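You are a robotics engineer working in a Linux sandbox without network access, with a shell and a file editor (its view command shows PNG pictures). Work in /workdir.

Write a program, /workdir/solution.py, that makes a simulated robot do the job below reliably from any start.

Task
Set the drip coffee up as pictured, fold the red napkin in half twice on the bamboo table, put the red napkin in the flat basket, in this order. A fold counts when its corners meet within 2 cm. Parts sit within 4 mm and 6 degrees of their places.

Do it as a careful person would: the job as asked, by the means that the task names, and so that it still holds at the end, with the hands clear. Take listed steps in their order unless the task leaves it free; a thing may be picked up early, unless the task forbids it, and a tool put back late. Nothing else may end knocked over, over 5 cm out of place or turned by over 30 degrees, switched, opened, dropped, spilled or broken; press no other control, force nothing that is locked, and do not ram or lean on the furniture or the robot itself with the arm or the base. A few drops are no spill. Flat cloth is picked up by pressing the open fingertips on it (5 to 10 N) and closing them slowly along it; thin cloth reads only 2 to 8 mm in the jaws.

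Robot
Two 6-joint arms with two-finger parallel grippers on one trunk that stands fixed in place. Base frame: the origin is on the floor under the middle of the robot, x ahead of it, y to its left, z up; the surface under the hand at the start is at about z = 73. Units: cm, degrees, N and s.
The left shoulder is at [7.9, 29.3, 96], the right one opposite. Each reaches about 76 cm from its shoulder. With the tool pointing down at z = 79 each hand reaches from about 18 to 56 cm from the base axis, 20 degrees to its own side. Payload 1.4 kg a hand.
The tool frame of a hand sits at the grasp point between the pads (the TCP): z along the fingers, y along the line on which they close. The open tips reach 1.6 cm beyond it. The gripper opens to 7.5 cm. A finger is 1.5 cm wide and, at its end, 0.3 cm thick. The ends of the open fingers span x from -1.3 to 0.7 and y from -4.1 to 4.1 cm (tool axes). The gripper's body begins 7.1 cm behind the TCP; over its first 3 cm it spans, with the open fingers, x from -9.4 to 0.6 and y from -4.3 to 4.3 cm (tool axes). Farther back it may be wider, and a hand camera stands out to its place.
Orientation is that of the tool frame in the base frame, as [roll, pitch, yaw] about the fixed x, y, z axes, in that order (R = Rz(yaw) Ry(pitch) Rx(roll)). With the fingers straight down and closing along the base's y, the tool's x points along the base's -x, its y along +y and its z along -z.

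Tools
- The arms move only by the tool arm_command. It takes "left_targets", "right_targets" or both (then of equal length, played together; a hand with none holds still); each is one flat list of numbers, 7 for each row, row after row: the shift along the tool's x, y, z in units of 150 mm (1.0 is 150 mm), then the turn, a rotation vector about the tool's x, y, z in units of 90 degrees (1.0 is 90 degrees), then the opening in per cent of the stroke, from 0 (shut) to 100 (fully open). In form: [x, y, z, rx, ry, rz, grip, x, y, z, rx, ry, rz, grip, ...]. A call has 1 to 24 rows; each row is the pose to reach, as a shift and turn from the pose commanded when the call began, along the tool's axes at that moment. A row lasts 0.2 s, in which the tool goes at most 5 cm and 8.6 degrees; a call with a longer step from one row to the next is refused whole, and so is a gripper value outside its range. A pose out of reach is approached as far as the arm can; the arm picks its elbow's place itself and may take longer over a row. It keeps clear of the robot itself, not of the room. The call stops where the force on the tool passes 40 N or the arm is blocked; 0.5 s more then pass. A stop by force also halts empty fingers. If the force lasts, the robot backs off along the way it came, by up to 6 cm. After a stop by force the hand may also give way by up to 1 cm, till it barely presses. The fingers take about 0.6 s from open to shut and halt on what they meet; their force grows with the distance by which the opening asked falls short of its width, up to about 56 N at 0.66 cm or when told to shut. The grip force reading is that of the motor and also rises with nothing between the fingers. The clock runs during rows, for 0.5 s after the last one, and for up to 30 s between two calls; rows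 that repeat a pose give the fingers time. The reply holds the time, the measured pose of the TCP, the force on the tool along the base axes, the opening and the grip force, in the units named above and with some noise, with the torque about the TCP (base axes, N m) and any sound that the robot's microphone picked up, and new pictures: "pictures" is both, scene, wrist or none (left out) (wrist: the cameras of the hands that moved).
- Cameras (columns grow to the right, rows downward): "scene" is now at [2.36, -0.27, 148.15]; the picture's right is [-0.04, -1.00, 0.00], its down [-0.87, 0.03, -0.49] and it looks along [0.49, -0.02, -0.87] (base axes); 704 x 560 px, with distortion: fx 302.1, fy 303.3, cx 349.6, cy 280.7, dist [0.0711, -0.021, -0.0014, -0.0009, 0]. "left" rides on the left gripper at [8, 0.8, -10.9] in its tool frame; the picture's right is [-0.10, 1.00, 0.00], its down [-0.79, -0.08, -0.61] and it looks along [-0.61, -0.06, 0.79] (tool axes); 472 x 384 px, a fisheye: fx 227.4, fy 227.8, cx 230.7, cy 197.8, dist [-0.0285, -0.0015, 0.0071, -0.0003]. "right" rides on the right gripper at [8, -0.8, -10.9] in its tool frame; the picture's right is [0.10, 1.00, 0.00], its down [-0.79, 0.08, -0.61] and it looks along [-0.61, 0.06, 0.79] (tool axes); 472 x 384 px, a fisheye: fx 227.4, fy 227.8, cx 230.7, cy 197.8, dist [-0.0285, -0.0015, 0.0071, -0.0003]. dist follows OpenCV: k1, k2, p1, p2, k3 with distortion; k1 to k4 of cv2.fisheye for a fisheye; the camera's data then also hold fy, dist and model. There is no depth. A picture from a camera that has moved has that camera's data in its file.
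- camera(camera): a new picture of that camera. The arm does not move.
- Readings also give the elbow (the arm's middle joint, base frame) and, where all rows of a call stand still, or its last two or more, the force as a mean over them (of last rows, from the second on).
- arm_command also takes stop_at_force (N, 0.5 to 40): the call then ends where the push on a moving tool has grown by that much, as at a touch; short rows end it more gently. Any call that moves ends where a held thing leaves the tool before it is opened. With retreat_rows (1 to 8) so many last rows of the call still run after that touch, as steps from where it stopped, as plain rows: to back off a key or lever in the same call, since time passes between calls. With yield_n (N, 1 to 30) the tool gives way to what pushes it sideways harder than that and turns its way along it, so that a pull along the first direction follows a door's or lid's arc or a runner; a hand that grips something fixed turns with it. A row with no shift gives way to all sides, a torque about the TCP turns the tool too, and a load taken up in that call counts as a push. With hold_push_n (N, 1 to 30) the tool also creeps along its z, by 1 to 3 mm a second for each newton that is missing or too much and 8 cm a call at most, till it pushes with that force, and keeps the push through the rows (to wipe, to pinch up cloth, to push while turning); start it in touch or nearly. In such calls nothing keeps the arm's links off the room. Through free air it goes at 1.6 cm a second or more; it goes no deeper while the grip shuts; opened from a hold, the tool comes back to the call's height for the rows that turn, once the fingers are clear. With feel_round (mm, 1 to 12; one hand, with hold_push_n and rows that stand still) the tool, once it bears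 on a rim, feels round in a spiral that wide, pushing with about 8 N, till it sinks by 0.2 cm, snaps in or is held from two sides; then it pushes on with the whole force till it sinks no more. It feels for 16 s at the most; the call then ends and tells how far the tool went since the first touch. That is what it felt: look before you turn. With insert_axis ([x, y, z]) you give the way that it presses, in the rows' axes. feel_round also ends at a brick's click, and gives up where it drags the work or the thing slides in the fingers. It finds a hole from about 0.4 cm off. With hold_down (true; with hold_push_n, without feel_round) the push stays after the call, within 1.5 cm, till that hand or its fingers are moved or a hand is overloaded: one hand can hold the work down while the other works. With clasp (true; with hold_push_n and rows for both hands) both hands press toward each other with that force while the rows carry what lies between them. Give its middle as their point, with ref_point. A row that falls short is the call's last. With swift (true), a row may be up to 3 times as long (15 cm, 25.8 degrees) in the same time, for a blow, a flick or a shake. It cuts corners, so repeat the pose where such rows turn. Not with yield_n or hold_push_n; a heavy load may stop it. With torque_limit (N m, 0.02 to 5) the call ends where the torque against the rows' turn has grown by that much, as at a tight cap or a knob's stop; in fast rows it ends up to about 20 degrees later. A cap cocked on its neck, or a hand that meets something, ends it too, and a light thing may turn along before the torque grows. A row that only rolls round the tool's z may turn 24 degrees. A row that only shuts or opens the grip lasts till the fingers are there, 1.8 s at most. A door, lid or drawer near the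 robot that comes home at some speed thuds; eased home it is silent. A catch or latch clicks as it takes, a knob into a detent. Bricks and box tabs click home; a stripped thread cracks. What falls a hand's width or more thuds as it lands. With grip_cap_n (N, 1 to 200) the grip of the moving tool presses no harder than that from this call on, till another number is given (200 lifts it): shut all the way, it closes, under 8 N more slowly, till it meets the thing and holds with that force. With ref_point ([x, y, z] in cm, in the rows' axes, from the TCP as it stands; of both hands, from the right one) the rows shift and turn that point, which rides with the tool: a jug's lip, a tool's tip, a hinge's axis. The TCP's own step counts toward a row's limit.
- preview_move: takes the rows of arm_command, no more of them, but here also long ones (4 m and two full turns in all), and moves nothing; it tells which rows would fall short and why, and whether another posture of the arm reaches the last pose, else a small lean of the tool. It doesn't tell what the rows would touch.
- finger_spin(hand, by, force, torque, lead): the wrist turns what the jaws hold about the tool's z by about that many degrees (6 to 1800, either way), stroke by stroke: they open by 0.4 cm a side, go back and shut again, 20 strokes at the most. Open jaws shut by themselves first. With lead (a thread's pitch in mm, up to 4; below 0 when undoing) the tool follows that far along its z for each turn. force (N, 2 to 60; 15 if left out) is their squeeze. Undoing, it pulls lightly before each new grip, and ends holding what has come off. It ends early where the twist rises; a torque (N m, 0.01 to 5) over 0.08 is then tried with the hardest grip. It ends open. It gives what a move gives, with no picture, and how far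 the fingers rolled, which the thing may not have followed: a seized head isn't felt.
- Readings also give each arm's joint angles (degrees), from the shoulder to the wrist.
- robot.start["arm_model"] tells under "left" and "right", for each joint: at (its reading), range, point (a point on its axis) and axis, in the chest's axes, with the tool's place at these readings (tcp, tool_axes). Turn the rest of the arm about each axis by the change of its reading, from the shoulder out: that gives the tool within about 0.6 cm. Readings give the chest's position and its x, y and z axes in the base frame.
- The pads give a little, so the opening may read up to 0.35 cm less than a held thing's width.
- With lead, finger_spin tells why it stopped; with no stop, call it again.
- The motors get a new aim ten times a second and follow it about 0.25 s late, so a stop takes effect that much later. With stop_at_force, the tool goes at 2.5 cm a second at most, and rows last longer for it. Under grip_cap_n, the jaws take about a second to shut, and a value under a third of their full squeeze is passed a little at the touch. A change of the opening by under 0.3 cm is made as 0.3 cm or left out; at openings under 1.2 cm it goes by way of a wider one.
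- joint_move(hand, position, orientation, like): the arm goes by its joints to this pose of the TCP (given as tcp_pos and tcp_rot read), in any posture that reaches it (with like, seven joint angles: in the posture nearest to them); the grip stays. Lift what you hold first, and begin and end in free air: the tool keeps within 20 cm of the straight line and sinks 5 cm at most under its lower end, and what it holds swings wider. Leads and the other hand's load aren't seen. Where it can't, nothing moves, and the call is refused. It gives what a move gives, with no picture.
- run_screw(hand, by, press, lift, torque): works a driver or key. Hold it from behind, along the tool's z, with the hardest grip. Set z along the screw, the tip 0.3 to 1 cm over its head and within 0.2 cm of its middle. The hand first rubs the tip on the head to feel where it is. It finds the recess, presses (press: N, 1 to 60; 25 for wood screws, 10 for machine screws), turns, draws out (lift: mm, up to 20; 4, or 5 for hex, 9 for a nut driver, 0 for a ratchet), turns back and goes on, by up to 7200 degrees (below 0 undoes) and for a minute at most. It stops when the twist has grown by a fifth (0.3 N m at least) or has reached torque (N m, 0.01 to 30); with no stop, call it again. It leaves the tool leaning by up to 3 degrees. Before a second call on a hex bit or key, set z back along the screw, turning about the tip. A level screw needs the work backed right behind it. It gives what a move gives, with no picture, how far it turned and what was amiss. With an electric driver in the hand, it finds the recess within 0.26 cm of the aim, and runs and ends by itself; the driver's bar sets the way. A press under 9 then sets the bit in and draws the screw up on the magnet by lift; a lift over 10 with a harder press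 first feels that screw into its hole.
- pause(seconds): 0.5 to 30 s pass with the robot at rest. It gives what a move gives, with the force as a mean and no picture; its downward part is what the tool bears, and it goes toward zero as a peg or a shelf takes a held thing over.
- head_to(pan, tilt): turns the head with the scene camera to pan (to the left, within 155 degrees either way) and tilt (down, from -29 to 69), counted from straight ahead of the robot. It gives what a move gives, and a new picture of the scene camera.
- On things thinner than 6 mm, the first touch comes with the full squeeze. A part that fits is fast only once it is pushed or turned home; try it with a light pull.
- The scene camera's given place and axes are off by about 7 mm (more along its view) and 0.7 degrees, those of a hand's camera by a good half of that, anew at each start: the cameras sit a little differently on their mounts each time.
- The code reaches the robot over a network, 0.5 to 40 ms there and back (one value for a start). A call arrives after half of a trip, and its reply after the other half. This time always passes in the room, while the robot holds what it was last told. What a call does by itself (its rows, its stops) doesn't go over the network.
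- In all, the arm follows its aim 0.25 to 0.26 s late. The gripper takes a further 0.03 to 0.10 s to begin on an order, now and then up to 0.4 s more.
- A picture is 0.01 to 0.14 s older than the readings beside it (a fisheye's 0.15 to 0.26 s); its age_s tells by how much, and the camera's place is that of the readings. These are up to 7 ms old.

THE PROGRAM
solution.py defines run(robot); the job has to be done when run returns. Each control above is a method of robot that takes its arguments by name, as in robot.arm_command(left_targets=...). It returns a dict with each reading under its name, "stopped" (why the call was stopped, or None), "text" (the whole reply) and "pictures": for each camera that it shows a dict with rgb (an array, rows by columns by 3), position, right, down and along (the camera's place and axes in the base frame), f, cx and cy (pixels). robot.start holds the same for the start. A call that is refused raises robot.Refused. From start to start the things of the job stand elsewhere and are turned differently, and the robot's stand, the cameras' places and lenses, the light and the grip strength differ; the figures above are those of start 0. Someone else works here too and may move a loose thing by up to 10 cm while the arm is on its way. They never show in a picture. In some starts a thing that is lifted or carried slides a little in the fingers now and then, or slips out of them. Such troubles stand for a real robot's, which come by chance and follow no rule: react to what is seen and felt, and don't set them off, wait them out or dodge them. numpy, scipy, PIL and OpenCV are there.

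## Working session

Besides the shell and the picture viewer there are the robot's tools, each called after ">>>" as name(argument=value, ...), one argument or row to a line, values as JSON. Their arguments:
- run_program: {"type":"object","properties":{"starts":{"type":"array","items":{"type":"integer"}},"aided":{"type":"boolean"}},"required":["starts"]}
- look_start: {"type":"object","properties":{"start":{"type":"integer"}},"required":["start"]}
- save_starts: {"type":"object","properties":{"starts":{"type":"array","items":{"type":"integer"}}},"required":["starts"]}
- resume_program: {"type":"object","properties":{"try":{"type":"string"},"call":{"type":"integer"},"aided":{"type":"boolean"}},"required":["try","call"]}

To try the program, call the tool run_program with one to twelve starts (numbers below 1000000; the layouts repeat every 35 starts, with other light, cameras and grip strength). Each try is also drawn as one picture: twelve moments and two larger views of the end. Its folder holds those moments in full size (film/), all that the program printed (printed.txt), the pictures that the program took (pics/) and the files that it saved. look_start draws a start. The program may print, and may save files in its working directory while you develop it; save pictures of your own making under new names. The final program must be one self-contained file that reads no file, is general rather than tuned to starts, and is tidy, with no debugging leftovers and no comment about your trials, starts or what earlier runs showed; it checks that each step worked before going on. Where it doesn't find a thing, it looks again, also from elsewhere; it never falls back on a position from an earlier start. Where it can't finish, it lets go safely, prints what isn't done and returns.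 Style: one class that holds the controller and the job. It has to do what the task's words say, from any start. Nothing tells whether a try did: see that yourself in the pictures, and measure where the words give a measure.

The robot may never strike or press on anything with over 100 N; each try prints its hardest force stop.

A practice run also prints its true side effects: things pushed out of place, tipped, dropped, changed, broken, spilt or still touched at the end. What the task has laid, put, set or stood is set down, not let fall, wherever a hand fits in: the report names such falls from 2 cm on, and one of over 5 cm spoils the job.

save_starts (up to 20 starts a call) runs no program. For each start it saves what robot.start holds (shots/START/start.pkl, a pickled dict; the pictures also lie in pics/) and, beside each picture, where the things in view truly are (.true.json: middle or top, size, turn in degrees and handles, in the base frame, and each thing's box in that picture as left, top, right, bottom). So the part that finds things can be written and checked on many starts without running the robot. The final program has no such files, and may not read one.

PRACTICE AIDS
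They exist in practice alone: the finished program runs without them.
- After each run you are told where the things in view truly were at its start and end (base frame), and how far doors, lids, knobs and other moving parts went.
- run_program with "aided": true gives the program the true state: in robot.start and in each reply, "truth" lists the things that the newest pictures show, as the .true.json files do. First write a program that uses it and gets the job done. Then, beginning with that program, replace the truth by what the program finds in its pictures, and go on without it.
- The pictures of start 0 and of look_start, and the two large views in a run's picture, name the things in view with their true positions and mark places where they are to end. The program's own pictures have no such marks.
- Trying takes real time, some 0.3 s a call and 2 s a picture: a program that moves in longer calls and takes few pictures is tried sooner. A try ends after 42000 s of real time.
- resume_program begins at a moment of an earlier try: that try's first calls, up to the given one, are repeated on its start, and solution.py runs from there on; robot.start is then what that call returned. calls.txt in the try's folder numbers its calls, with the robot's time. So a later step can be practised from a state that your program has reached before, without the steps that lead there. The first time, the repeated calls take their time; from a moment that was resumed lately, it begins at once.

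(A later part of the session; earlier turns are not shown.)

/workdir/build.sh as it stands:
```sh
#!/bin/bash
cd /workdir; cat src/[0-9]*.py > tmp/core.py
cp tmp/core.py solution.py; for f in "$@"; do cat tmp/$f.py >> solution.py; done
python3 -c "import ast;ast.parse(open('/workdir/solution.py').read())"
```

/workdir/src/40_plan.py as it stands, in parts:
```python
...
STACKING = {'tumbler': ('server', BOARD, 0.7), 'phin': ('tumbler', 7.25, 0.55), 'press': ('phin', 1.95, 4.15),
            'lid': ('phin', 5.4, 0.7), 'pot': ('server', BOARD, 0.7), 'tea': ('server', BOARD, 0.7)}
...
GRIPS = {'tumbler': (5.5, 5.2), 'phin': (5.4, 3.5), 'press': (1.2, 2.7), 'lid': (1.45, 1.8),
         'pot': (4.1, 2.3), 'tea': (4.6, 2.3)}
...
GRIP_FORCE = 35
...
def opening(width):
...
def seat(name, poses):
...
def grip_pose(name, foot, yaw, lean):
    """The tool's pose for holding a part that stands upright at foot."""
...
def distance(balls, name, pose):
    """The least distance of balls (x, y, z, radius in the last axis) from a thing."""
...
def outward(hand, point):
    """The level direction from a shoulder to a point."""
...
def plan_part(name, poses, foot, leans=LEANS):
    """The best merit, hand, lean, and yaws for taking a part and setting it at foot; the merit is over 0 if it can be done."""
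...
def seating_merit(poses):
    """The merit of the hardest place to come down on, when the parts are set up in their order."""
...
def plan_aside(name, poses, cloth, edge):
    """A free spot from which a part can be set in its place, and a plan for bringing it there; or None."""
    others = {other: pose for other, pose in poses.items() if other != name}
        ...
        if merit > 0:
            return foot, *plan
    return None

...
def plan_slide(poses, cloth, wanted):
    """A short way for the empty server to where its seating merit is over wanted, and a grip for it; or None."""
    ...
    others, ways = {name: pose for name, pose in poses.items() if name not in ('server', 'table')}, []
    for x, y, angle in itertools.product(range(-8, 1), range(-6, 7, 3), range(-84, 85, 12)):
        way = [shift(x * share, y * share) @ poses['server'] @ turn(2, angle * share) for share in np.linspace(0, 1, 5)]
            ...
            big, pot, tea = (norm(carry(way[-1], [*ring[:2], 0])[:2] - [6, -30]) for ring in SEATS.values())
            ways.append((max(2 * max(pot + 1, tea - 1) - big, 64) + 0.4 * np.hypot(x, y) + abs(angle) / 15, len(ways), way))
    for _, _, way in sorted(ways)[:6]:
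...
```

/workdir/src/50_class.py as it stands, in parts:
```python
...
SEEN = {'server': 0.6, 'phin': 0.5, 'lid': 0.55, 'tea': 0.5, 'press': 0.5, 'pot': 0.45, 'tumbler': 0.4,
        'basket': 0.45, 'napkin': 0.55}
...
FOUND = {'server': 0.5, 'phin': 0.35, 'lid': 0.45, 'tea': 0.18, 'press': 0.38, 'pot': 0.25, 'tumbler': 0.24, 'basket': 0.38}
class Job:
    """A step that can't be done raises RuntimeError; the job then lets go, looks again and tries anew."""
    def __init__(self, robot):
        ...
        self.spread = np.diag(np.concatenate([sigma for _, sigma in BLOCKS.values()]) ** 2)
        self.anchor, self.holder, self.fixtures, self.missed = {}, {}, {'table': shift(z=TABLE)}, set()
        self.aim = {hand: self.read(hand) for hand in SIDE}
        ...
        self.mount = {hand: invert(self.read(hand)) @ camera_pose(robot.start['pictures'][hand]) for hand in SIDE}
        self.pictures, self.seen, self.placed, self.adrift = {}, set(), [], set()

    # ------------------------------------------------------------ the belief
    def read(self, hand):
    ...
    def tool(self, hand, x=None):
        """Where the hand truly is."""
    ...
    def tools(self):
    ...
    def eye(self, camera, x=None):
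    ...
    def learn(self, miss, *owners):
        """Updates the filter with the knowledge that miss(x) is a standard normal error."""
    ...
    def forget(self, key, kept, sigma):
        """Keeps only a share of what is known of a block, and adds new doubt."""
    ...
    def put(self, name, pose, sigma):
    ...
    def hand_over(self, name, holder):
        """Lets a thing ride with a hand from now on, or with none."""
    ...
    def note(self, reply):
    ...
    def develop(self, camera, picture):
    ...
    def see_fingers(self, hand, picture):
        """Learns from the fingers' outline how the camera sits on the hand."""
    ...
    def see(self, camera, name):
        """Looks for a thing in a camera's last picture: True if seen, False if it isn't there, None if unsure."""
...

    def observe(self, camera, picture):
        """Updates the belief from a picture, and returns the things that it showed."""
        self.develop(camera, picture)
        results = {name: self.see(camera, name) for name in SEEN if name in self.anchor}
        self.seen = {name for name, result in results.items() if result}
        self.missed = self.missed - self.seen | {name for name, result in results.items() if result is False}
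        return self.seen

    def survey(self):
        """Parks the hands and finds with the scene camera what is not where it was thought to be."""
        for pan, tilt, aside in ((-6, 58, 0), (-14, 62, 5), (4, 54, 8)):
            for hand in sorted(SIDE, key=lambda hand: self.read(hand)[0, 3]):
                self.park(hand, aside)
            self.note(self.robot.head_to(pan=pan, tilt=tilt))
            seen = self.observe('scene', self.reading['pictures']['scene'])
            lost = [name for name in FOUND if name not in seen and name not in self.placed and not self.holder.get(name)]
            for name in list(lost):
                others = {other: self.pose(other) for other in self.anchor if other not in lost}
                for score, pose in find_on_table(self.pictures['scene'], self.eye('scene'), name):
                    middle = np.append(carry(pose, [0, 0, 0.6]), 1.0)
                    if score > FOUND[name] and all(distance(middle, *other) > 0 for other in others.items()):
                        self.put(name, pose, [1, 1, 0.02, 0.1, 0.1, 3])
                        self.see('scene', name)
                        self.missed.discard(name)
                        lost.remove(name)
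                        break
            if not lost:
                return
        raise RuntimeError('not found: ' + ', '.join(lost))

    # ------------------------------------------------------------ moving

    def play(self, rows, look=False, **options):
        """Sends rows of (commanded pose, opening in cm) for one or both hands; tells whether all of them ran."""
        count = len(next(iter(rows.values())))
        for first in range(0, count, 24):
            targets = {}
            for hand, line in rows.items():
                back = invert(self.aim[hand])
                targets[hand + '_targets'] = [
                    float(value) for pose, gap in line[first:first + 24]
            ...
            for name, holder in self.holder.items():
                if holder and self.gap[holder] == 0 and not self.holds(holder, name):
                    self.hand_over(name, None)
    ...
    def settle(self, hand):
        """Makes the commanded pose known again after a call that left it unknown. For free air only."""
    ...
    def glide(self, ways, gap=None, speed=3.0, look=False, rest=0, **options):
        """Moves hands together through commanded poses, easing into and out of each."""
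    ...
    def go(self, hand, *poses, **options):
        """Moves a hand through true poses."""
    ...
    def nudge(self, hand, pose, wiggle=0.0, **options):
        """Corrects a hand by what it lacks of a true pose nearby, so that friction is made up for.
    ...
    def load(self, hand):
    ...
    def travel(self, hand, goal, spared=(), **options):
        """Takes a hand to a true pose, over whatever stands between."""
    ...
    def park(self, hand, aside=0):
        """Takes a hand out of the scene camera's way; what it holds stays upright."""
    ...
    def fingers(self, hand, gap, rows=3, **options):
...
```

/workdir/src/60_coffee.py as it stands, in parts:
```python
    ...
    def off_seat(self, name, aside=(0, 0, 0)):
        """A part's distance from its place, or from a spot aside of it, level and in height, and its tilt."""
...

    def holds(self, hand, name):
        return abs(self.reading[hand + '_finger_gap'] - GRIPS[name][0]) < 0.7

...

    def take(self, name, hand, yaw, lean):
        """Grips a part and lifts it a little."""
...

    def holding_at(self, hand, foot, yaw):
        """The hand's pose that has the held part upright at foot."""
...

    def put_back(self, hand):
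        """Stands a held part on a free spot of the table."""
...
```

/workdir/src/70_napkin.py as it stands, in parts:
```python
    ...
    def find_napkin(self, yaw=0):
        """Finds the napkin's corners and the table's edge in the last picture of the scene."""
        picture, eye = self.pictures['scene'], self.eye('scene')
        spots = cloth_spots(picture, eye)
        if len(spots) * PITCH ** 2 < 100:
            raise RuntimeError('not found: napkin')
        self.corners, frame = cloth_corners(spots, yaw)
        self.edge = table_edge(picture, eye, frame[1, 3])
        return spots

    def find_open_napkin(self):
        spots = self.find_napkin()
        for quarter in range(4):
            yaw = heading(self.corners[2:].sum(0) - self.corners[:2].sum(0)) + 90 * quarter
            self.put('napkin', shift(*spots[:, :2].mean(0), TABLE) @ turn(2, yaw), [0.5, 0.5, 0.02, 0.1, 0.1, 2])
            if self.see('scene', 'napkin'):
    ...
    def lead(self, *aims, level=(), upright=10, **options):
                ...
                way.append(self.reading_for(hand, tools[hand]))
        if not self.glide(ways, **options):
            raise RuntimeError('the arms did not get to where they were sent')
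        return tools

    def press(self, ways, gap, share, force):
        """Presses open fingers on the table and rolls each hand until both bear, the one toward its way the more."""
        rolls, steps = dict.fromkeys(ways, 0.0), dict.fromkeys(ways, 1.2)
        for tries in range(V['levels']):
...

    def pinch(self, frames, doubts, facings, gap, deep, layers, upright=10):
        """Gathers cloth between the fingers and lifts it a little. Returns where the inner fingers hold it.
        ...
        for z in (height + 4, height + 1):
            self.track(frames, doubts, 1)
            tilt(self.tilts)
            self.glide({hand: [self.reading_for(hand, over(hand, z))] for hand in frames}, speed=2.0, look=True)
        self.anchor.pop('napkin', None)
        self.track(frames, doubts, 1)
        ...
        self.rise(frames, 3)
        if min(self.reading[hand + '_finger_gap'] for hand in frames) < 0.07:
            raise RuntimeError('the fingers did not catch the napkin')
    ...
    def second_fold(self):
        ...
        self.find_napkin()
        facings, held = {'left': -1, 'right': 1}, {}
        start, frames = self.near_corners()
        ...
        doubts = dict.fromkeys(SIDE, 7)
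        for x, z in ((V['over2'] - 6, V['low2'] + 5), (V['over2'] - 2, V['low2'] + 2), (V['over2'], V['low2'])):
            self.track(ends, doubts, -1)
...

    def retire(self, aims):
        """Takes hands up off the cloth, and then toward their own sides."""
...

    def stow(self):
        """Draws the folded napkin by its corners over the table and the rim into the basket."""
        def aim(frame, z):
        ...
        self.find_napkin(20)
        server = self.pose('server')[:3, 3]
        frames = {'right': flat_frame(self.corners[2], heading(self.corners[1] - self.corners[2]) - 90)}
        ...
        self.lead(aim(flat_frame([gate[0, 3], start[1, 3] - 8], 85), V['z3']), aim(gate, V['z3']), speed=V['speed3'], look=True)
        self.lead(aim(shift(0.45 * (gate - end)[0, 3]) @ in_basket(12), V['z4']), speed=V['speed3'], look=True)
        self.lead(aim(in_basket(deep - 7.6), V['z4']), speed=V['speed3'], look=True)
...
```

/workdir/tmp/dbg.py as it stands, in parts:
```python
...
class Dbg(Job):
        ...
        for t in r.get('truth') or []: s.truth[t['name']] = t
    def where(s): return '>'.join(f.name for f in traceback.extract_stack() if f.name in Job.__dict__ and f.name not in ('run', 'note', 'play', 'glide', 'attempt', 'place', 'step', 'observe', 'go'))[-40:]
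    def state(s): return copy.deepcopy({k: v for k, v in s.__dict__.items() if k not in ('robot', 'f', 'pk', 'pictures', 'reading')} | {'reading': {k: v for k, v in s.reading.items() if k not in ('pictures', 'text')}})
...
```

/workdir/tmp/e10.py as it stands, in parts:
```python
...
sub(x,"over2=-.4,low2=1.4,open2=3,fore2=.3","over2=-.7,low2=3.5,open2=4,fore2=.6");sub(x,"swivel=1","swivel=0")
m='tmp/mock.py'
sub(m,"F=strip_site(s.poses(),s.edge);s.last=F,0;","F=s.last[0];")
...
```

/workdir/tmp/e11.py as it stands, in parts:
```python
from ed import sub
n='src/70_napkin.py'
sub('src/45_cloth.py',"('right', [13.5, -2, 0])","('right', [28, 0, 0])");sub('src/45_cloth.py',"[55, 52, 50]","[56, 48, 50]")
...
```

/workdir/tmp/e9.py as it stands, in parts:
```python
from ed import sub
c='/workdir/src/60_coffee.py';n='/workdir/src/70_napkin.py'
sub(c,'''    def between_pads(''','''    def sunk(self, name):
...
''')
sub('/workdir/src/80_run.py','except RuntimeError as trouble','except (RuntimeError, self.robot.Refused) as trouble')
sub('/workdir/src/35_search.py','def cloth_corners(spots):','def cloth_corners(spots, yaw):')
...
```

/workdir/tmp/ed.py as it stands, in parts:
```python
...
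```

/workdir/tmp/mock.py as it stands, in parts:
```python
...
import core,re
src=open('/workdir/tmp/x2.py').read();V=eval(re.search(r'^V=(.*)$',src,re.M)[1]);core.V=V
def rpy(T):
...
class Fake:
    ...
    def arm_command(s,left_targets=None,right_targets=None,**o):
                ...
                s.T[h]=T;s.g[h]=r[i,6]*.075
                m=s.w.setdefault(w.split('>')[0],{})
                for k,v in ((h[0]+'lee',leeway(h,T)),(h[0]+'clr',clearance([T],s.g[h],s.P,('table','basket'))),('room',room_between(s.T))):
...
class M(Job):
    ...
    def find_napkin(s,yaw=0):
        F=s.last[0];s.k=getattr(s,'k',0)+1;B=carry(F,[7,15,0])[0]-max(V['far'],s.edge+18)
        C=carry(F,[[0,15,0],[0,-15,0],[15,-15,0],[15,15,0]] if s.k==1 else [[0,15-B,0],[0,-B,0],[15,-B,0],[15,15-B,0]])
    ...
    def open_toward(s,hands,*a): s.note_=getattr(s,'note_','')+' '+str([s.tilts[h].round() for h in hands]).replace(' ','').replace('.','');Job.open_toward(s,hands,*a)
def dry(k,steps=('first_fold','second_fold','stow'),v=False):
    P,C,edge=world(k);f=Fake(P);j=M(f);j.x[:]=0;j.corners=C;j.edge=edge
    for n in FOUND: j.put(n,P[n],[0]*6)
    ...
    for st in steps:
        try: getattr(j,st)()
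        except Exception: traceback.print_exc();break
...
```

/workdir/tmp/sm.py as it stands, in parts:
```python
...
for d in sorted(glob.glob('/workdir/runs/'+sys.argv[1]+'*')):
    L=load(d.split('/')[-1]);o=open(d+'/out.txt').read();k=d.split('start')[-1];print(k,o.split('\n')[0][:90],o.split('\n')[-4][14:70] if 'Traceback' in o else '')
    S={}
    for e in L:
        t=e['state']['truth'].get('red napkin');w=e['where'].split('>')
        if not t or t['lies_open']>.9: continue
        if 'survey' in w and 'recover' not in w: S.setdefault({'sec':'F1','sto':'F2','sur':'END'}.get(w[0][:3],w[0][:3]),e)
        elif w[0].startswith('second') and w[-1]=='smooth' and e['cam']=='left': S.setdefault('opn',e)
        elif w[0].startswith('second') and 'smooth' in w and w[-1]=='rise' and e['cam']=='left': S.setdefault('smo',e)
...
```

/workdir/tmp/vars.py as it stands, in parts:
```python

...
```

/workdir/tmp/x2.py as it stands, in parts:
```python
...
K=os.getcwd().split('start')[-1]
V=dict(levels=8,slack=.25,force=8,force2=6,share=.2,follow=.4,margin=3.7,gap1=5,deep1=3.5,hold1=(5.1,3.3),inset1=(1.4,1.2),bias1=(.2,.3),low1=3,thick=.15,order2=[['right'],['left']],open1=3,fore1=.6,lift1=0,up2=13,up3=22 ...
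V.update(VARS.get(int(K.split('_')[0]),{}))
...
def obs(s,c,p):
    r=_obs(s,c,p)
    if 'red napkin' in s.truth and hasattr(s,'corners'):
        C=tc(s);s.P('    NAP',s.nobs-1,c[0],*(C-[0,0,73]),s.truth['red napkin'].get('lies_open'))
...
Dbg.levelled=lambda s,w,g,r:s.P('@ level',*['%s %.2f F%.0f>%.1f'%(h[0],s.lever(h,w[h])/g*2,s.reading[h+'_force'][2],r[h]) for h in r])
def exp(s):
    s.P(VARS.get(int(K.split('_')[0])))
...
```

```bash
cd /workdir/tmp; cat > e.py <<'EOF'
from ed import sub
f='src/40_plan.py'
sub(f,'range(-84, 85, 12)):','range(-78, 79, 13)):')
sub(f,'''            ways.append((max(2 * max(pot + 1, tea - 1) - big, 64) + 0.4 * np.hypot(x, y) + abs(angle) / 15, len(ways), way))''',
'''            effort = 0.4 * np.hypot(x, y) + abs(angle) / 15 + 3 * (np.hypot(x, y) > 4.5 or abs(angle) > 30)
            ways.append((max(2 * max(pot + 1, tea - 1) - big, 64) + effort, len(ways), way))''')
sub(f,'''    """A free spot from which a part can be set in its place, and a plan for bringing it there; or None."""''','''    """A free spot for a part, and the hand, lean and yaws for bringing it there."""''')
sub(f,'''            return foot, *plan
    return None''','''            return foot, *plan
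    raise RuntimeError(f'there is no room to handle the {name}')''')

f='src/50_class.py'
sub(f,'''        self.pictures, self.seen, self.placed, self.adrift = {}, set(), [], set()
''','''        self.pictures, self.placed, self.adrift, self.tilts = {}, [], set(), {}
        self.cloth = self.corners = self.edge = self.origin = None
''')
sub(f,"{'table': shift(z=TABLE)}, set()","{'table': shift(z=TABLE)}, set(FOUND)")
a=open('/workdir/'+f).read()
i=a.index('    def observe(');j=a.index('    # ------------------------------------------------------------ moving')
a=a[:i]+'''    def observe(self, camera, picture):
        """Updates the belief from a picture."""
        self.develop(camera, picture)
        for name in SEEN:
            seen = self.see(camera, name) if name in self.anchor else None
            if seen is not None:
                self.missed = self.missed - {name} if seen else self.missed | {name}

    def search(self, camera, strictness=1.0):
        """Searches the table in a camera's last picture for the missed things; tells whether all are found."""
        for name in FOUND:
            if name not in self.missed or self.holder.get(name):
                continue
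            others = {other: self.pose(other) for other in self.anchor.keys() - self.missed - set(self.placed)}
            for score, pose in find_on_table(self.pictures[camera], self.eye(camera), name):
                middle = np.append(carry(pose, [0, 0, 0.6]), 1.0)
                if score > FOUND[name] * strictness and middle[0] > (self.edge or 0) - 3 and all(
                        distance(middle, *other) > 0 for other in others.items() if other[0] in FOUND):
                    self.put(name, pose, [1, 1, 0.02, 0.1, 0.1, 3])
                    if self.see(camera, name) or strictness == 1:
                        self.missed.discard(name)
                        break
            for part in self.placed if name == 'server' else []:
                self.put(part, seat(part, self.poses()), [0.5, 0.5, 0.1, 1.5, 1.5, 0])
        return not self.missed & {name for name in FOUND if not self.holder.get(name)}

    def glance(self, pan=-6, tilt=58):
        self.note(self.robot.head_to(pan=pan, tilt=tilt))
        self.observe('scene', self.reading['pictures']['scene'])

    def survey(self):
        """Parks the hands and finds what is not where it was thought to be: with the scene camera, then with a hand's."""
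        for pan, tilt, aside in ((-6, 58, 0), (-14, 62, 5), (4, 54, 8)):
            for hand in sorted(SIDE, key=lambda hand: self.read(hand)[0, 3]):
                self.park(hand, aside)
            self.glance(pan, tilt)
            if self.search('scene'):
                return
        for x, y in itertools.product((28, 42), (-35, -18, 0)):
            self.travel('right', tool_pose([x, y, 96], heading(outward('right', [x, y]))), look=True)
            if self.search('right', 0.7):
                return self.survey()
        raise RuntimeError('not found: ' + ', '.join(sorted(self.missed)))

'''+a[j:]
open('/workdir/'+f,'w').write(a)

f='src/60_coffee.py'
a=open('/workdir/'+f).read()
i=a.index('    def take(');j=a.index('    def holding_at(')
a=a[:i]+'''    def grasp(self, name, hand, grip, width, above):
        """Comes down on a thing and closes the fingers on it; grip gives the hand's pose from the thing's."""
        def goal(rise=0.0):
            return shift(z=rise) @ grip(self.pose(name))

        self.park('left' if hand == 'right' else 'right')
        planned = self.pose(name)[:3, 3]
        self.travel(hand, goal(above), gap=opening(width), look=True)
        if name in self.missed or norm(self.pose(name)[:3, 3] - planned) > 1.5:
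            raise RuntimeError(f'the {name} has been moved')
        self.go(hand, goal(above), goal(0.3), speed=1.5, look=True)
        for _ in range(5):
            if name not in self.missed and (abs(goal() - self.tool(hand))[:3, 3] < [0.2, 0.2, 0.3]).all():
                break
            self.nudge(hand, goal(), look=True)
        if name in self.missed or norm((goal() - self.tool(hand))[:3, 3]) > 0.7:
            raise RuntimeError(f'the {name} is not between the fingers')
        self.fingers(hand, width + 0.5, 2, grip_cap_n=GRIP_FORCE)
        self.fingers(hand, 0, 1, grip_cap_n=GRIP_FORCE)
        if not self.holds(hand, width):
            raise RuntimeError(f'the fingers missed the {name}')

    def take(self, name, hand, lean, yaw):
        """Grips a part and lifts it a little."""
        width, height = GRIPS[name]
        self.grasp(name, hand, lambda pose: grip_pose(name, pose[:3, 3], yaw, lean), width, HEIGHTS[name] - height + 3)
        self.origin = self.pose(name)[:3, 3], yaw
        self.forget(name, 1, [0.15, 0.15, 0.03, 1.5, 1.5, 0])
        self.learn(lambda x: self.between_pads(hand, name, x), hand, name)
        self.hand_over(name, hand)
        self.go(hand, shift(z=2) @ self.tool(hand), speed=1.0, look=True)

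'''+a[j:]
i=a.index('    def put_back(')
a=a[:i]+'''    def stand(self, name, hand, foot, yaw):
        """Stands a held part on a free spot."""
        self.travel(hand, self.holding_at(hand, foot + [0, 0, 1.5], yaw), speed=2.0, look=True)
        for _ in range(5):
            if self.pose(name)[2, 3] > foot[2] + 0.15:
                self.nudge(hand, self.holding_at(hand, foot, yaw), look=True)
        self.let_go(name, hand, shift(*self.pose(name)[:2, 3], foot[2]))

    def set_aside(self, name):
        foot, hand, lean, yaw_up, yaw_down = plan_aside(name, self.poses(), self.cloth, self.edge)
        self.take(name, hand, lean, yaw_up)
        self.stand(name, hand, foot, yaw_down)

    def slide_server(self, way, hand, width, grip):
        """Grips a ring of the empty server and slides it over the table."""
        self.grasp('server', hand, lambda pose: pose @ grip, width, 4)
        self.put('server', way[-1], [0.8, 0.8, 0.02, 0.1, 0.1, 5])
        self.go(hand, *(pose @ grip for pose in way[1:]), speed=0.7)
        self.fingers(hand, opening(width))
        self.withdraw(hand, 4, look=True)
        self.survey()

    def make_room(self):
        """Brings the empty server's rings within easy reach; the part nearest to it may have to give way."""
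        for _ in range(3):
            poses = self.poses()
            merit = seating_merit(poses)
            slide = plan_slide(poses, self.cloth, merit + 0.6 if merit > 0 else 2) if merit < 2.8 else None
            if slide:
                self.slide_server(*slide)
            elif merit > 0:
                return
            else:
                self.set_aside(min(STACKING, key=lambda name: norm((poses[name] - poses['server'])[:3, 3])))
        if seating_merit(self.poses()) < 0:
            raise RuntimeError('the server is out of reach')

    def place(self, name):
        def plan():
            return plan_part(name, self.poses(), seat(name, self.poses())[:3, 3])

        merit, hand, lean, yaw_up, yaw_down = plan()
        if merit < 0:
            self.set_aside(name)
            merit, hand, lean, yaw_up, yaw_down = plan()
        if merit < 0:
            raise RuntimeError(f'there is no room to handle the {name}')
        self.take(name, hand, lean, yaw_up)
        self.set_down(name, hand, yaw_down)
        level, height, tilt = self.off_seat(name)
        if level > 0.3 or abs(height) > 0.35 or tilt > 4 or name in self.missed:
            raise RuntimeError(f'the {name} does not sit in its place')
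        self.placed.append(name)
'''
open('/workdir/'+f,'w').write(a)
sub(f,'''    def holds(self, hand, name):
        return abs(self.reading[hand + '_finger_gap'] - GRIPS[name][0]) < 0.7''','''    def holds(self, hand, width):
        return abs(self.reading[hand + '_finger_gap'] - width) < 0.7''')
sub('src/50_class.py','not self.holds(holder, name)','not self.holds(holder, GRIPS[name][0])')
EOF
python3 e.py; cd ..; ./build.sh; cd tmp; grep -n "self.seen\|\.seen" ../src/*.py *.py | head; timeout 550 python3 plan8.py 5 18 24 27 31 23 | cut -c1-110
```

```text
e.py:13:sub(f,'''        self.pictures, self.seen, self.placed, self.adrift = {}, set(), [], set()
sf2.py:20:        C=j.eye(e['cam']);d=np.mean([P[n][:3,3]-j.pose(n)[:3,3] for n in P if n in j.seen and n!='tumbler'] or [np.zeros(3)],0)
5 m-10.7 slide [-4.  0.] -26 right w4.1 lean 34 -> m3.8 tu 4.5r42 ph 4.4r46 pr 4.0r50 li 4.1r46 po 3.9r42 te 4
18 m2.0 slide [-3.  0.] -26 right w4.1 lean 34 -> m4.1 tu 4.5r42 ph 4.5r42 pr 4.1r46 li 4.0r46 po 4.1r46 te 4.
24 m2.2 slide [-3.  0.] -26 right w4.1 lean 28 -> m3.9 tu 4.8r34 ph 4.6r34 pr 4.4r38 li 4.3r38 po 3.9r46 te 4.
27 m2.2 slide [-2.  0.] -0 right w4.9 lean 28 -> m2.8 tu 4.9r30 ph 4.8r34 pr 4.4r34 li 4.3r34 po 4.3r38 te 2.7
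31 m2.5 slide [-1. -3.] -13 right w4.1 lean 28 -> m3.9 tu 4.6r38 ph 4.6r42 pr 4.1r46 li 4.1r46 po 3.8r46 te 4.
23 m-11.2 none aside lid (array([ 43., -14.,  73.]), 'right', 18) slide [-8. -3.] 13 right w6.0 lean 22 -> m2.
```

```bash
cd /workdir/tmp; cat > e.py <<'EOF'
from ed import sub
f='src/50_class.py'
sub(f,'''        for x, y in itertools.product((28, 42), (-35, -18, 0)):
            self.travel('right', tool_pose([x, y, 96], heading(outward('right', [x, y]))), look=True)
            if self.search('right', 0.7):
                return self.survey()
''','''        for x, y in [] if self.load('right') else itertools.product((28, 42), (-35, -18, 0)):
            self.travel('right', tool_pose([x, y, 96], heading(outward('right', [x, y]))), look=True)
            if self.search('right', 0.7):
                return
''')
f='src/70_napkin.py'
sub(f,'''        """Finds the napkin's corners and the table's edge in the last picture of the scene."""
        picture, eye = self.pictures['scene'], self.eye('scene')
        spots = cloth_spots(picture, eye)
        if len(spots) * PITCH ** 2 < 100:
            raise RuntimeError('not found: napkin')
        self.corners, frame = cloth_corners(spots, yaw)
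        self.edge = table_edge(picture, eye, frame[1, 3])
        return spots

    def find_open_napkin(self):
        spots = self.find_napkin()
        for quarter''','''        """Looks the table over and finds the napkin; returns its length along yaw and its width."""
        self.survey()
        picture, eye = self.pictures['scene'], self.eye('scene')
        spots = cloth_spots(picture, eye)
        if len(spots) * PITCH ** 2 < 100:
            raise RuntimeError('not found: napkin')
        self.corners, frame = cloth_corners(spots, yaw)
        self.cloth, self.edge = spots[::7], self.edge or table_edge(picture, eye, frame[1, 3])
        return np.ptp(carry(invert(frame), spots)[:, :2], axis=0)

    def fit_open_napkin(self):
        for quarter''')
sub(f,"shift(*spots[:, :2].mean(0), TABLE) @ turn(2, yaw)","flat_frame(self.cloth.mean(0), yaw)")
sub(f,'''        if not self.glide(ways, **options):
            raise RuntimeError('the arms did not get to where they were sent')
        return tools''','''        if not self.glide(ways, **options):
            for hand in ways:
                self.settle(hand)
            self.glide({hand: way[-1:] for hand, way in ways.items()}, **options)
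            if self.reading['stopped'] or max(norm((tools[hand] - self.tool(hand))[:3, 3]) for hand in ways) > 3:
                raise RuntimeError('the arms did not get to where they were sent')
        return tools''')
sub(f,'''        self.track(frames, doubts, 1)
        for hand, _ in''','''        self.track(frames, doubts, 1)
        if max(doubts.values()) >= 6:
            raise RuntimeError("the napkin's corner is not where it was")
        for hand, _ in''')
sub(f,'''        if min(self.reading[hand + '_finger_gap'] for hand in frames) < 0.07:''','''        if not all(map(self.holds_cloth, frames)):''')
sub(f,'''    def pinch(self,''','''    def holds_cloth(self, hand):
        return self.gap[hand] == 0 and 0.07 < self.reading[hand + '_finger_gap'] < 1.0 and not self.load(hand)

    def pinch(self,''')
sub(f,'''        self.survey()
        self.find_open_napkin()
        self.tilts = {}
''','''        self.fit_open_napkin()
''')
sub(f,'''        self.survey()
        self.find_napkin()
        facings, held''','''        facings, held''')
sub(f,"for x, z in ((V['over2'] - 6, V['low2'] + 5), (V['over2'] - 2, V['low2'] + 2), (V['over2'], V['low2'])):","for x, z in (*V['way2'], (V['over2'], V['low2'])):")
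sub(f,'''    def retire(self''','''    def fold(self):
        """Folds the napkin until its outline is that of four layers."""
        for _ in range(3):
            length, width = self.find_napkin()
            if max(length, width) < 21:
                return
            if length < 26 or 21 < width < 26:
                break
            (self.first_fold if width > 21 else self.second_fold)()
        raise RuntimeError('the napkin does not lie fit for folding')

    def retire(self''')
sub(f,'''    def stow(self):
        """Draws''','''    def share_in_basket(self):
        self.find_napkin(20)
        return np.mean(abs(carry(invert(self.pose('basket')), self.cloth)[:, :2]).max(1) < 11)

    def stow(self):
        if self.share_in_basket() < 0.1:
            self.draw_into_basket()
        if self.share_in_basket() < 0.9:
            raise RuntimeError('the napkin does not lie in the basket')

    def draw_into_basket(self):
        """Draws''')
sub(f,'''        self.survey()
        self.find_napkin(20)
        server =''','''        server =''')
sub(f,'''        self.lead(aim(shift(0.45''','''        self.glance()
        if not self.search('scene') and not self.search('right', 0.7):
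            raise RuntimeError('the basket has been moved')
        self.lead(aim(shift(0.45''')
open('/workdir/src/80_run.py','w').write('''
    # ------------------------------------------------------------ the whole job

    def release(self):
        """Sets down what the hands hold, and lets go."""
        pinching = [hand for hand in SIDE if self.holds_cloth(hand)]
        if pinching:
            for hand in pinching:
                self.settle(hand)
            drop = min(clearance([self.tool(hand)], 0, self.poses()) for hand in pinching) - 2
            self.glide({hand: [shift(z=-max(drop, 0)) @ self.aim[hand]] for hand in pinching}, speed=1.5)
        for hand in SIDE:
            if self.load(hand):
                name = self.load(hand)[0]
                self.go(hand, shift(z=STACKING[name][2] + 1.5) @ self.tool(hand), speed=1.0)
                self.stand(name, hand, *self.origin)
            elif self.gap[hand] == 0:
                self.fingers(hand, min(self.reading[hand + '_finger_gap'] + 2, STROKE))
                self.withdraw(hand, 3)

    def attempt(self, step, *arguments):
        """Does a step of the job; after a trouble it lets go, looks and tries again. Tells whether it is done."""
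        for tries in range(6):
            try:
                if tries:
                    self.release()
                    self.survey()
                step(*arguments)
                return True
            except (RuntimeError, self.robot.Refused) as trouble:
                print(trouble)
        return False

    def begin(self):
        self.find_napkin()
        self.fixtures['card'] = shift(*self.pose('server')[:3, 3]) @ CARD

    def finish(self):
        self.release()
        for hand in sorted(SIDE, key=lambda hand: self.read(hand)[0, 3]):
            self.park(hand)

    def run(self):
        for hand in SIDE:
            self.see_fingers(hand, self.robot.start['pictures'][hand])
        steps = [('finding the things', self.begin), ('making room', self.make_room),
                 *((f'setting up the {name}', self.place, name) for name in STACKING),
                 ('folding the napkin', self.fold), ('putting the napkin in the basket', self.stow)]
        while steps and self.attempt(*steps[0][1:]):
            del steps[0]
        for _ in range(2):
            with contextlib.suppress(RuntimeError, self.robot.Refused):
                self.finish()
        print('Not done: ' + ', '.join(words for words, *_ in steps) if steps else 'Done.')


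def run(robot):
    Job(robot).run()
''')
f='tmp/x2.py'
a=open('/workdir/'+f).read()
i=a.index('def exp(');a=a[:i]+'''_att=Job.attempt
def att(s,step,*a):
    if step.__name__=='begin': s.P(VARS.get(int(K.split('_')[0])))
    r=_att(s,step,*a)
    if not r: s.P('FAILED',step.__name__,*a)
    if a==('tea',): s.P('COFFEE DONE at call',s.n);pickle.dump(s.state(),open('coffee.pkl','wb'))
    if not r and step.__name__ in('place','make_room'):
        with contextlib.suppress(RuntimeError): s.release()
        if a: s.placed.append(a[0]);s.missed.discard(a[0])
        return True
    return r
Dbg.attempt=att
'''
a=a.replace("hold1=(5.1,3.3)","hold1=(5.1,3.0)").replace("bias1=(.2,.3)","bias1=(.3,.85)").replace("out2=(.2,-.3)","out2=(0,-.3)").replace("inset2=(1.2,1.6)","inset2=(1.7,1.6)").replace("over2=-1.1,low2=5","over2=0,low2=1.6,way2=((-7,6.5),(-3,2.6))").replace("inset3=3.5","inset3=7")
open('/workdir/'+f,'w').write(a)
open('/workdir/tmp/vars.py','w').write('VARS={}\n')
sub('tmp/dbg.py',"'run', 'note', 'play', 'glide', 'attempt', 'place', 'step', 'observe', 'go'","'run', 'note', 'play', 'glide', 'attempt', 'place', 'step', 'observe', 'go', 'fold', 'stow', 'glance'")
sub('tmp/dbg.py',"if 'red napkin' in s.truth and hasattr","XX",0) if 0 else None
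sub('tmp/x2.py',"hasattr(s,'corners')","'tea' in s.placed")
EOF
python3 e.py; cd ..; ./build.sh dbg vars x2; sed -n '/def first_fold/,$p' src/70_napkin.py | grep -n "aims\b" | head -3
```

```text
3:        def aims(frame, x, z):
4:            return line_aims(frame, x, z, width, facings)
15:        self.lead(aims(start, 4, 6), aims(start, 7, 17), aims(start, 9, hang + 2), speed=2.0, look=True)
```

```bash
cd /workdir; for d in runs/035_start* runs/034_start*; do echo -n "$d: "; awk '/ stow/{s=1} s&&/obs/{for(i=1;i<=NF;i++) if($i~/^bas/) printf "%s ", $2 substr($i,4)}' $d/out.txt; echo; done | cut -c1-200; grep -l "has been moved" runs/03*/out.txt runs/01[1-5]*/out.txt | xargs grep -h ">> .*moved" | sort | uniq -c
```

```text
runs/035_start665: 
runs/035_start666: s:81 r:61 r:63 r:72 r:73 r:70 r:73 s:82 
runs/035_start667: 
runs/035_start668: s:92 r:86 r:56 r:80 r:80 r:83 r:83 s:92 
runs/035_start671: s:76 r:78 r:80 r:62 r:74 r:83 r:89 s:81 
runs/035_start672: s:93 r:75 r:69 r:94 r:77 r:90 r:79 s:93 
runs/035_start674: s:75 r:75 r:59 r:84 r:83 r:84 r:97 s:79 
runs/035_start675: s:95 r:95 r:70 r:89 r:97 r:96 r:94 s:93 
runs/034_start612: 
runs/034_start616: 
runs/034_start621: 
runs/034_start628: 
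runs/034_start631: 
runs/034_start636: 
runs/034_start639: 
runs/034_start642: 
      3 >> the phin has been moved
      5 >> the pot has been moved
     21 >> the press has been moved
      2 >> the tumbler has been moved
```

```bash
cd /workdir/tmp; cat > e.py <<'EOF'
from ed import sub
f='src/70_napkin.py'
sub(f,'''        self.glance()
        if not self.search('scene') and not self.search('right', 0.7):
            raise''','''        if 'basket' in self.missed and not self.search('right'):
            raise''')
f='src/50_class.py'
sub(f,'''    def glance(self, pan=-6, tilt=58):
        self.note(self.robot.head_to(pan=pan, tilt=tilt))
        self.observe('scene', self.reading['pictures']['scene'])

''','')
sub(f,'''            self.glance(pan, tilt)
''','''            self.note(self.robot.head_to(pan=pan, tilt=tilt))
            self.observe('scene', self.reading['pictures']['scene'])
''')
f='tmp/mock.py'
sub(f,"F=s.last[0];s.k=getattr(s,'k',0)+1;","s.survey();s.k=getattr(s,'k',-1)+1\n        if s.k==0: return\n        F=s.last[0];")
sub(f,"def find_open_napkin","def fit_open_napkin")
sub(f,"j.corners=C;","j.missed=set();j.corners=C;")
sub(f,"'second_fold','stow')","'second_fold','draw_into_basket')")
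sub(f,"try: getattr(j,st)()","try: j.find_napkin(20*(st[0]=='d'));getattr(j,st)()")
sub(f,"s.w.setdefault(w.split('>')[0],{})","s.w.setdefault(w.split('>')[0],{})")
sub('tmp/sm.py',"w=e['where'].split('>')","w=e['where'].split('>');w[0]={'draw_into_basket':'stow'}.get(w[0],w[0])")
sub('tmp/sm.py',"""        if 'survey' in w and 'recover' not in w: S.setdefault({'sec':'F1','sto':'F2','sur':'END'}.get(w[0][:3],w[0][:3]),e)
""","""        if 'survey' in w:
            if last: S[{'first_fold':'F1','second_fold':'F2','stow':'END'}[last]]=e
            last=None
        elif w[0] in('first_fold','second_fold','stow'): last=w[0]
        if 'survey' in w: pass
""")
sub('tmp/sm.py',"    S={}","    S={};last=None")
sub('tmp/sm.py',"o.split('\\n')[0][:90],o.split('\\n')[-4][14:70] if 'Traceback' in o else ''","o.split('\\n')[0][:90],[l[3:50] for l in o.split('\\n') if l[:2]=='>>'][:8],o.split('\\n')[-4][14:70] if 'Traceback' in o else ''")
sub('tmp/dbg.py',"[-40:]","[-60:]")
EOF
python3 e.py; cd ..; ./build.sh dbg vars x2; cd tmp; timeout 500 python3 mock.py 0 5 7 16 2>&1 | cut -c1-330
cat > ws.py <<'EOF'
from rp import *
import time
L=load(sys.argv[1])
for e in L:
    if e['cam']=='right' and e['where'].endswith('take>travel'):
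        j=job(e);j.develop('right',pic(e));o='%d z%.0f'%(e['i'],j.eye('right')[2,3]);t0=time.time()
        for n in FOUND:
            if n in j.placed: continue
            F=find_on_table(j.pictures['right'],j.eye('right'),n)
            o+=' %s['%n[:3]+' '.join('%.2f%s'%(s,'*' if norm((p-j.pose(n))[:3,3])<2 else '') for s,p in F[:2])+']'
        print(o,'%.0fs'%(time.time()-t0))
EOF
python3 ws.py 035_start675; python3 ws.py 035_start671
```

```text
0 t167 n82  | fir  at [43. 24.] th10 | sec rclr -0.1 open_toward>open_toward | dra   [([-11,32,0]),([28,20,0])] [([-2,34,-2])] [([-0,22,0])] [([-0,10,0])]
5 t164 n82  | fir  at [53. 13.] th10 | sec  | dra   [([-21,42,0]),([12,37,0])] [([0,33,-0])] [([0,22,0])] [([0,11,0])]
7 t163 n83  | fir llee 1.0 pinch>press rlee 0.1 pinch>press at [41. 10.] th10 | sec rclr -0.0 retire>lead | dra   [([-9,20,0]),([4,8,0])] [([-13,38,-5])] [([-0,22,0])] [([-0,10,0])]
16 t166 n83  | fir  at [53. 13.] th10 | sec  | dra   [([-21,42,0]),([12,37,0])] [([0,33,-0])] [([0,22,0])] [([-2,19,-0])]
28 z82 ser[0.11 0.10] lid[0.18* 0.09] tea[] pre[0.25* 0.15] pot[0.15 0.12] bas[0.14 0.11] 1s
47 z82 ser[0.12 0.12] lid[0.60* 0.10] tea[0.25* 0.03] pot[0.20 0.19] bas[0.12 0.11] 1s
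65 z85 ser[0.14* 0.12] tea[0.12*] pot[0.25* 0.21] bas[0.10 0.09] 1s
81 z88 ser[0.07 0.06] tea[0.40*] bas[0.16* 0.13] 1s
1 z94 ser[0.24* 0.19*] phi[0.12* 0.11] lid[0.83* 0.12] tea[0.28*] pre[0.54* 0.28] pot[0.13 0.12] tum[0.26* 0.09] bas[0.12 0.10] 2s
14 z92 ser[0.45* 0.21*] phi[0.75* 0.20] lid[0.86* 0.15] tea[0.61*] pre[0.41* 0.24] pot[0.46* 0.11] bas[0.13 0.08] 2s
27 z89 ser[0.10* 0.08] lid[0.57* 0.19] tea[] pre[0.36* 0.21] pot[0.08 0.08] bas[0.14 0.11] 1s
44 z88 ser[0.10* 0.07] lid[0.77* 0.15] tea[0.55* 0.06] pot[0.16* 0.12] bas[0.09 0.08] 1s
67 z86 ser[0.22* 0.16] tea[0.22*] pot[0.41* 0.14] bas[0.12 0.11] 1s
77 z86 ser[0.14* 0.09] tea[0.46* 0.06] bas[0.10 0.10*] 1s
```

```bash
cd /workdir; ./build.sh dbg vars x2; python3 -c "
import ast,builtins,sys
exec(open('solution.py').read().split('# ======== DEBUG')[0]); print('ok')"; python3 -m pyflakes solution.py 2>&1 | head
```

```text
ok
python3.13: No module named pyflakes
```

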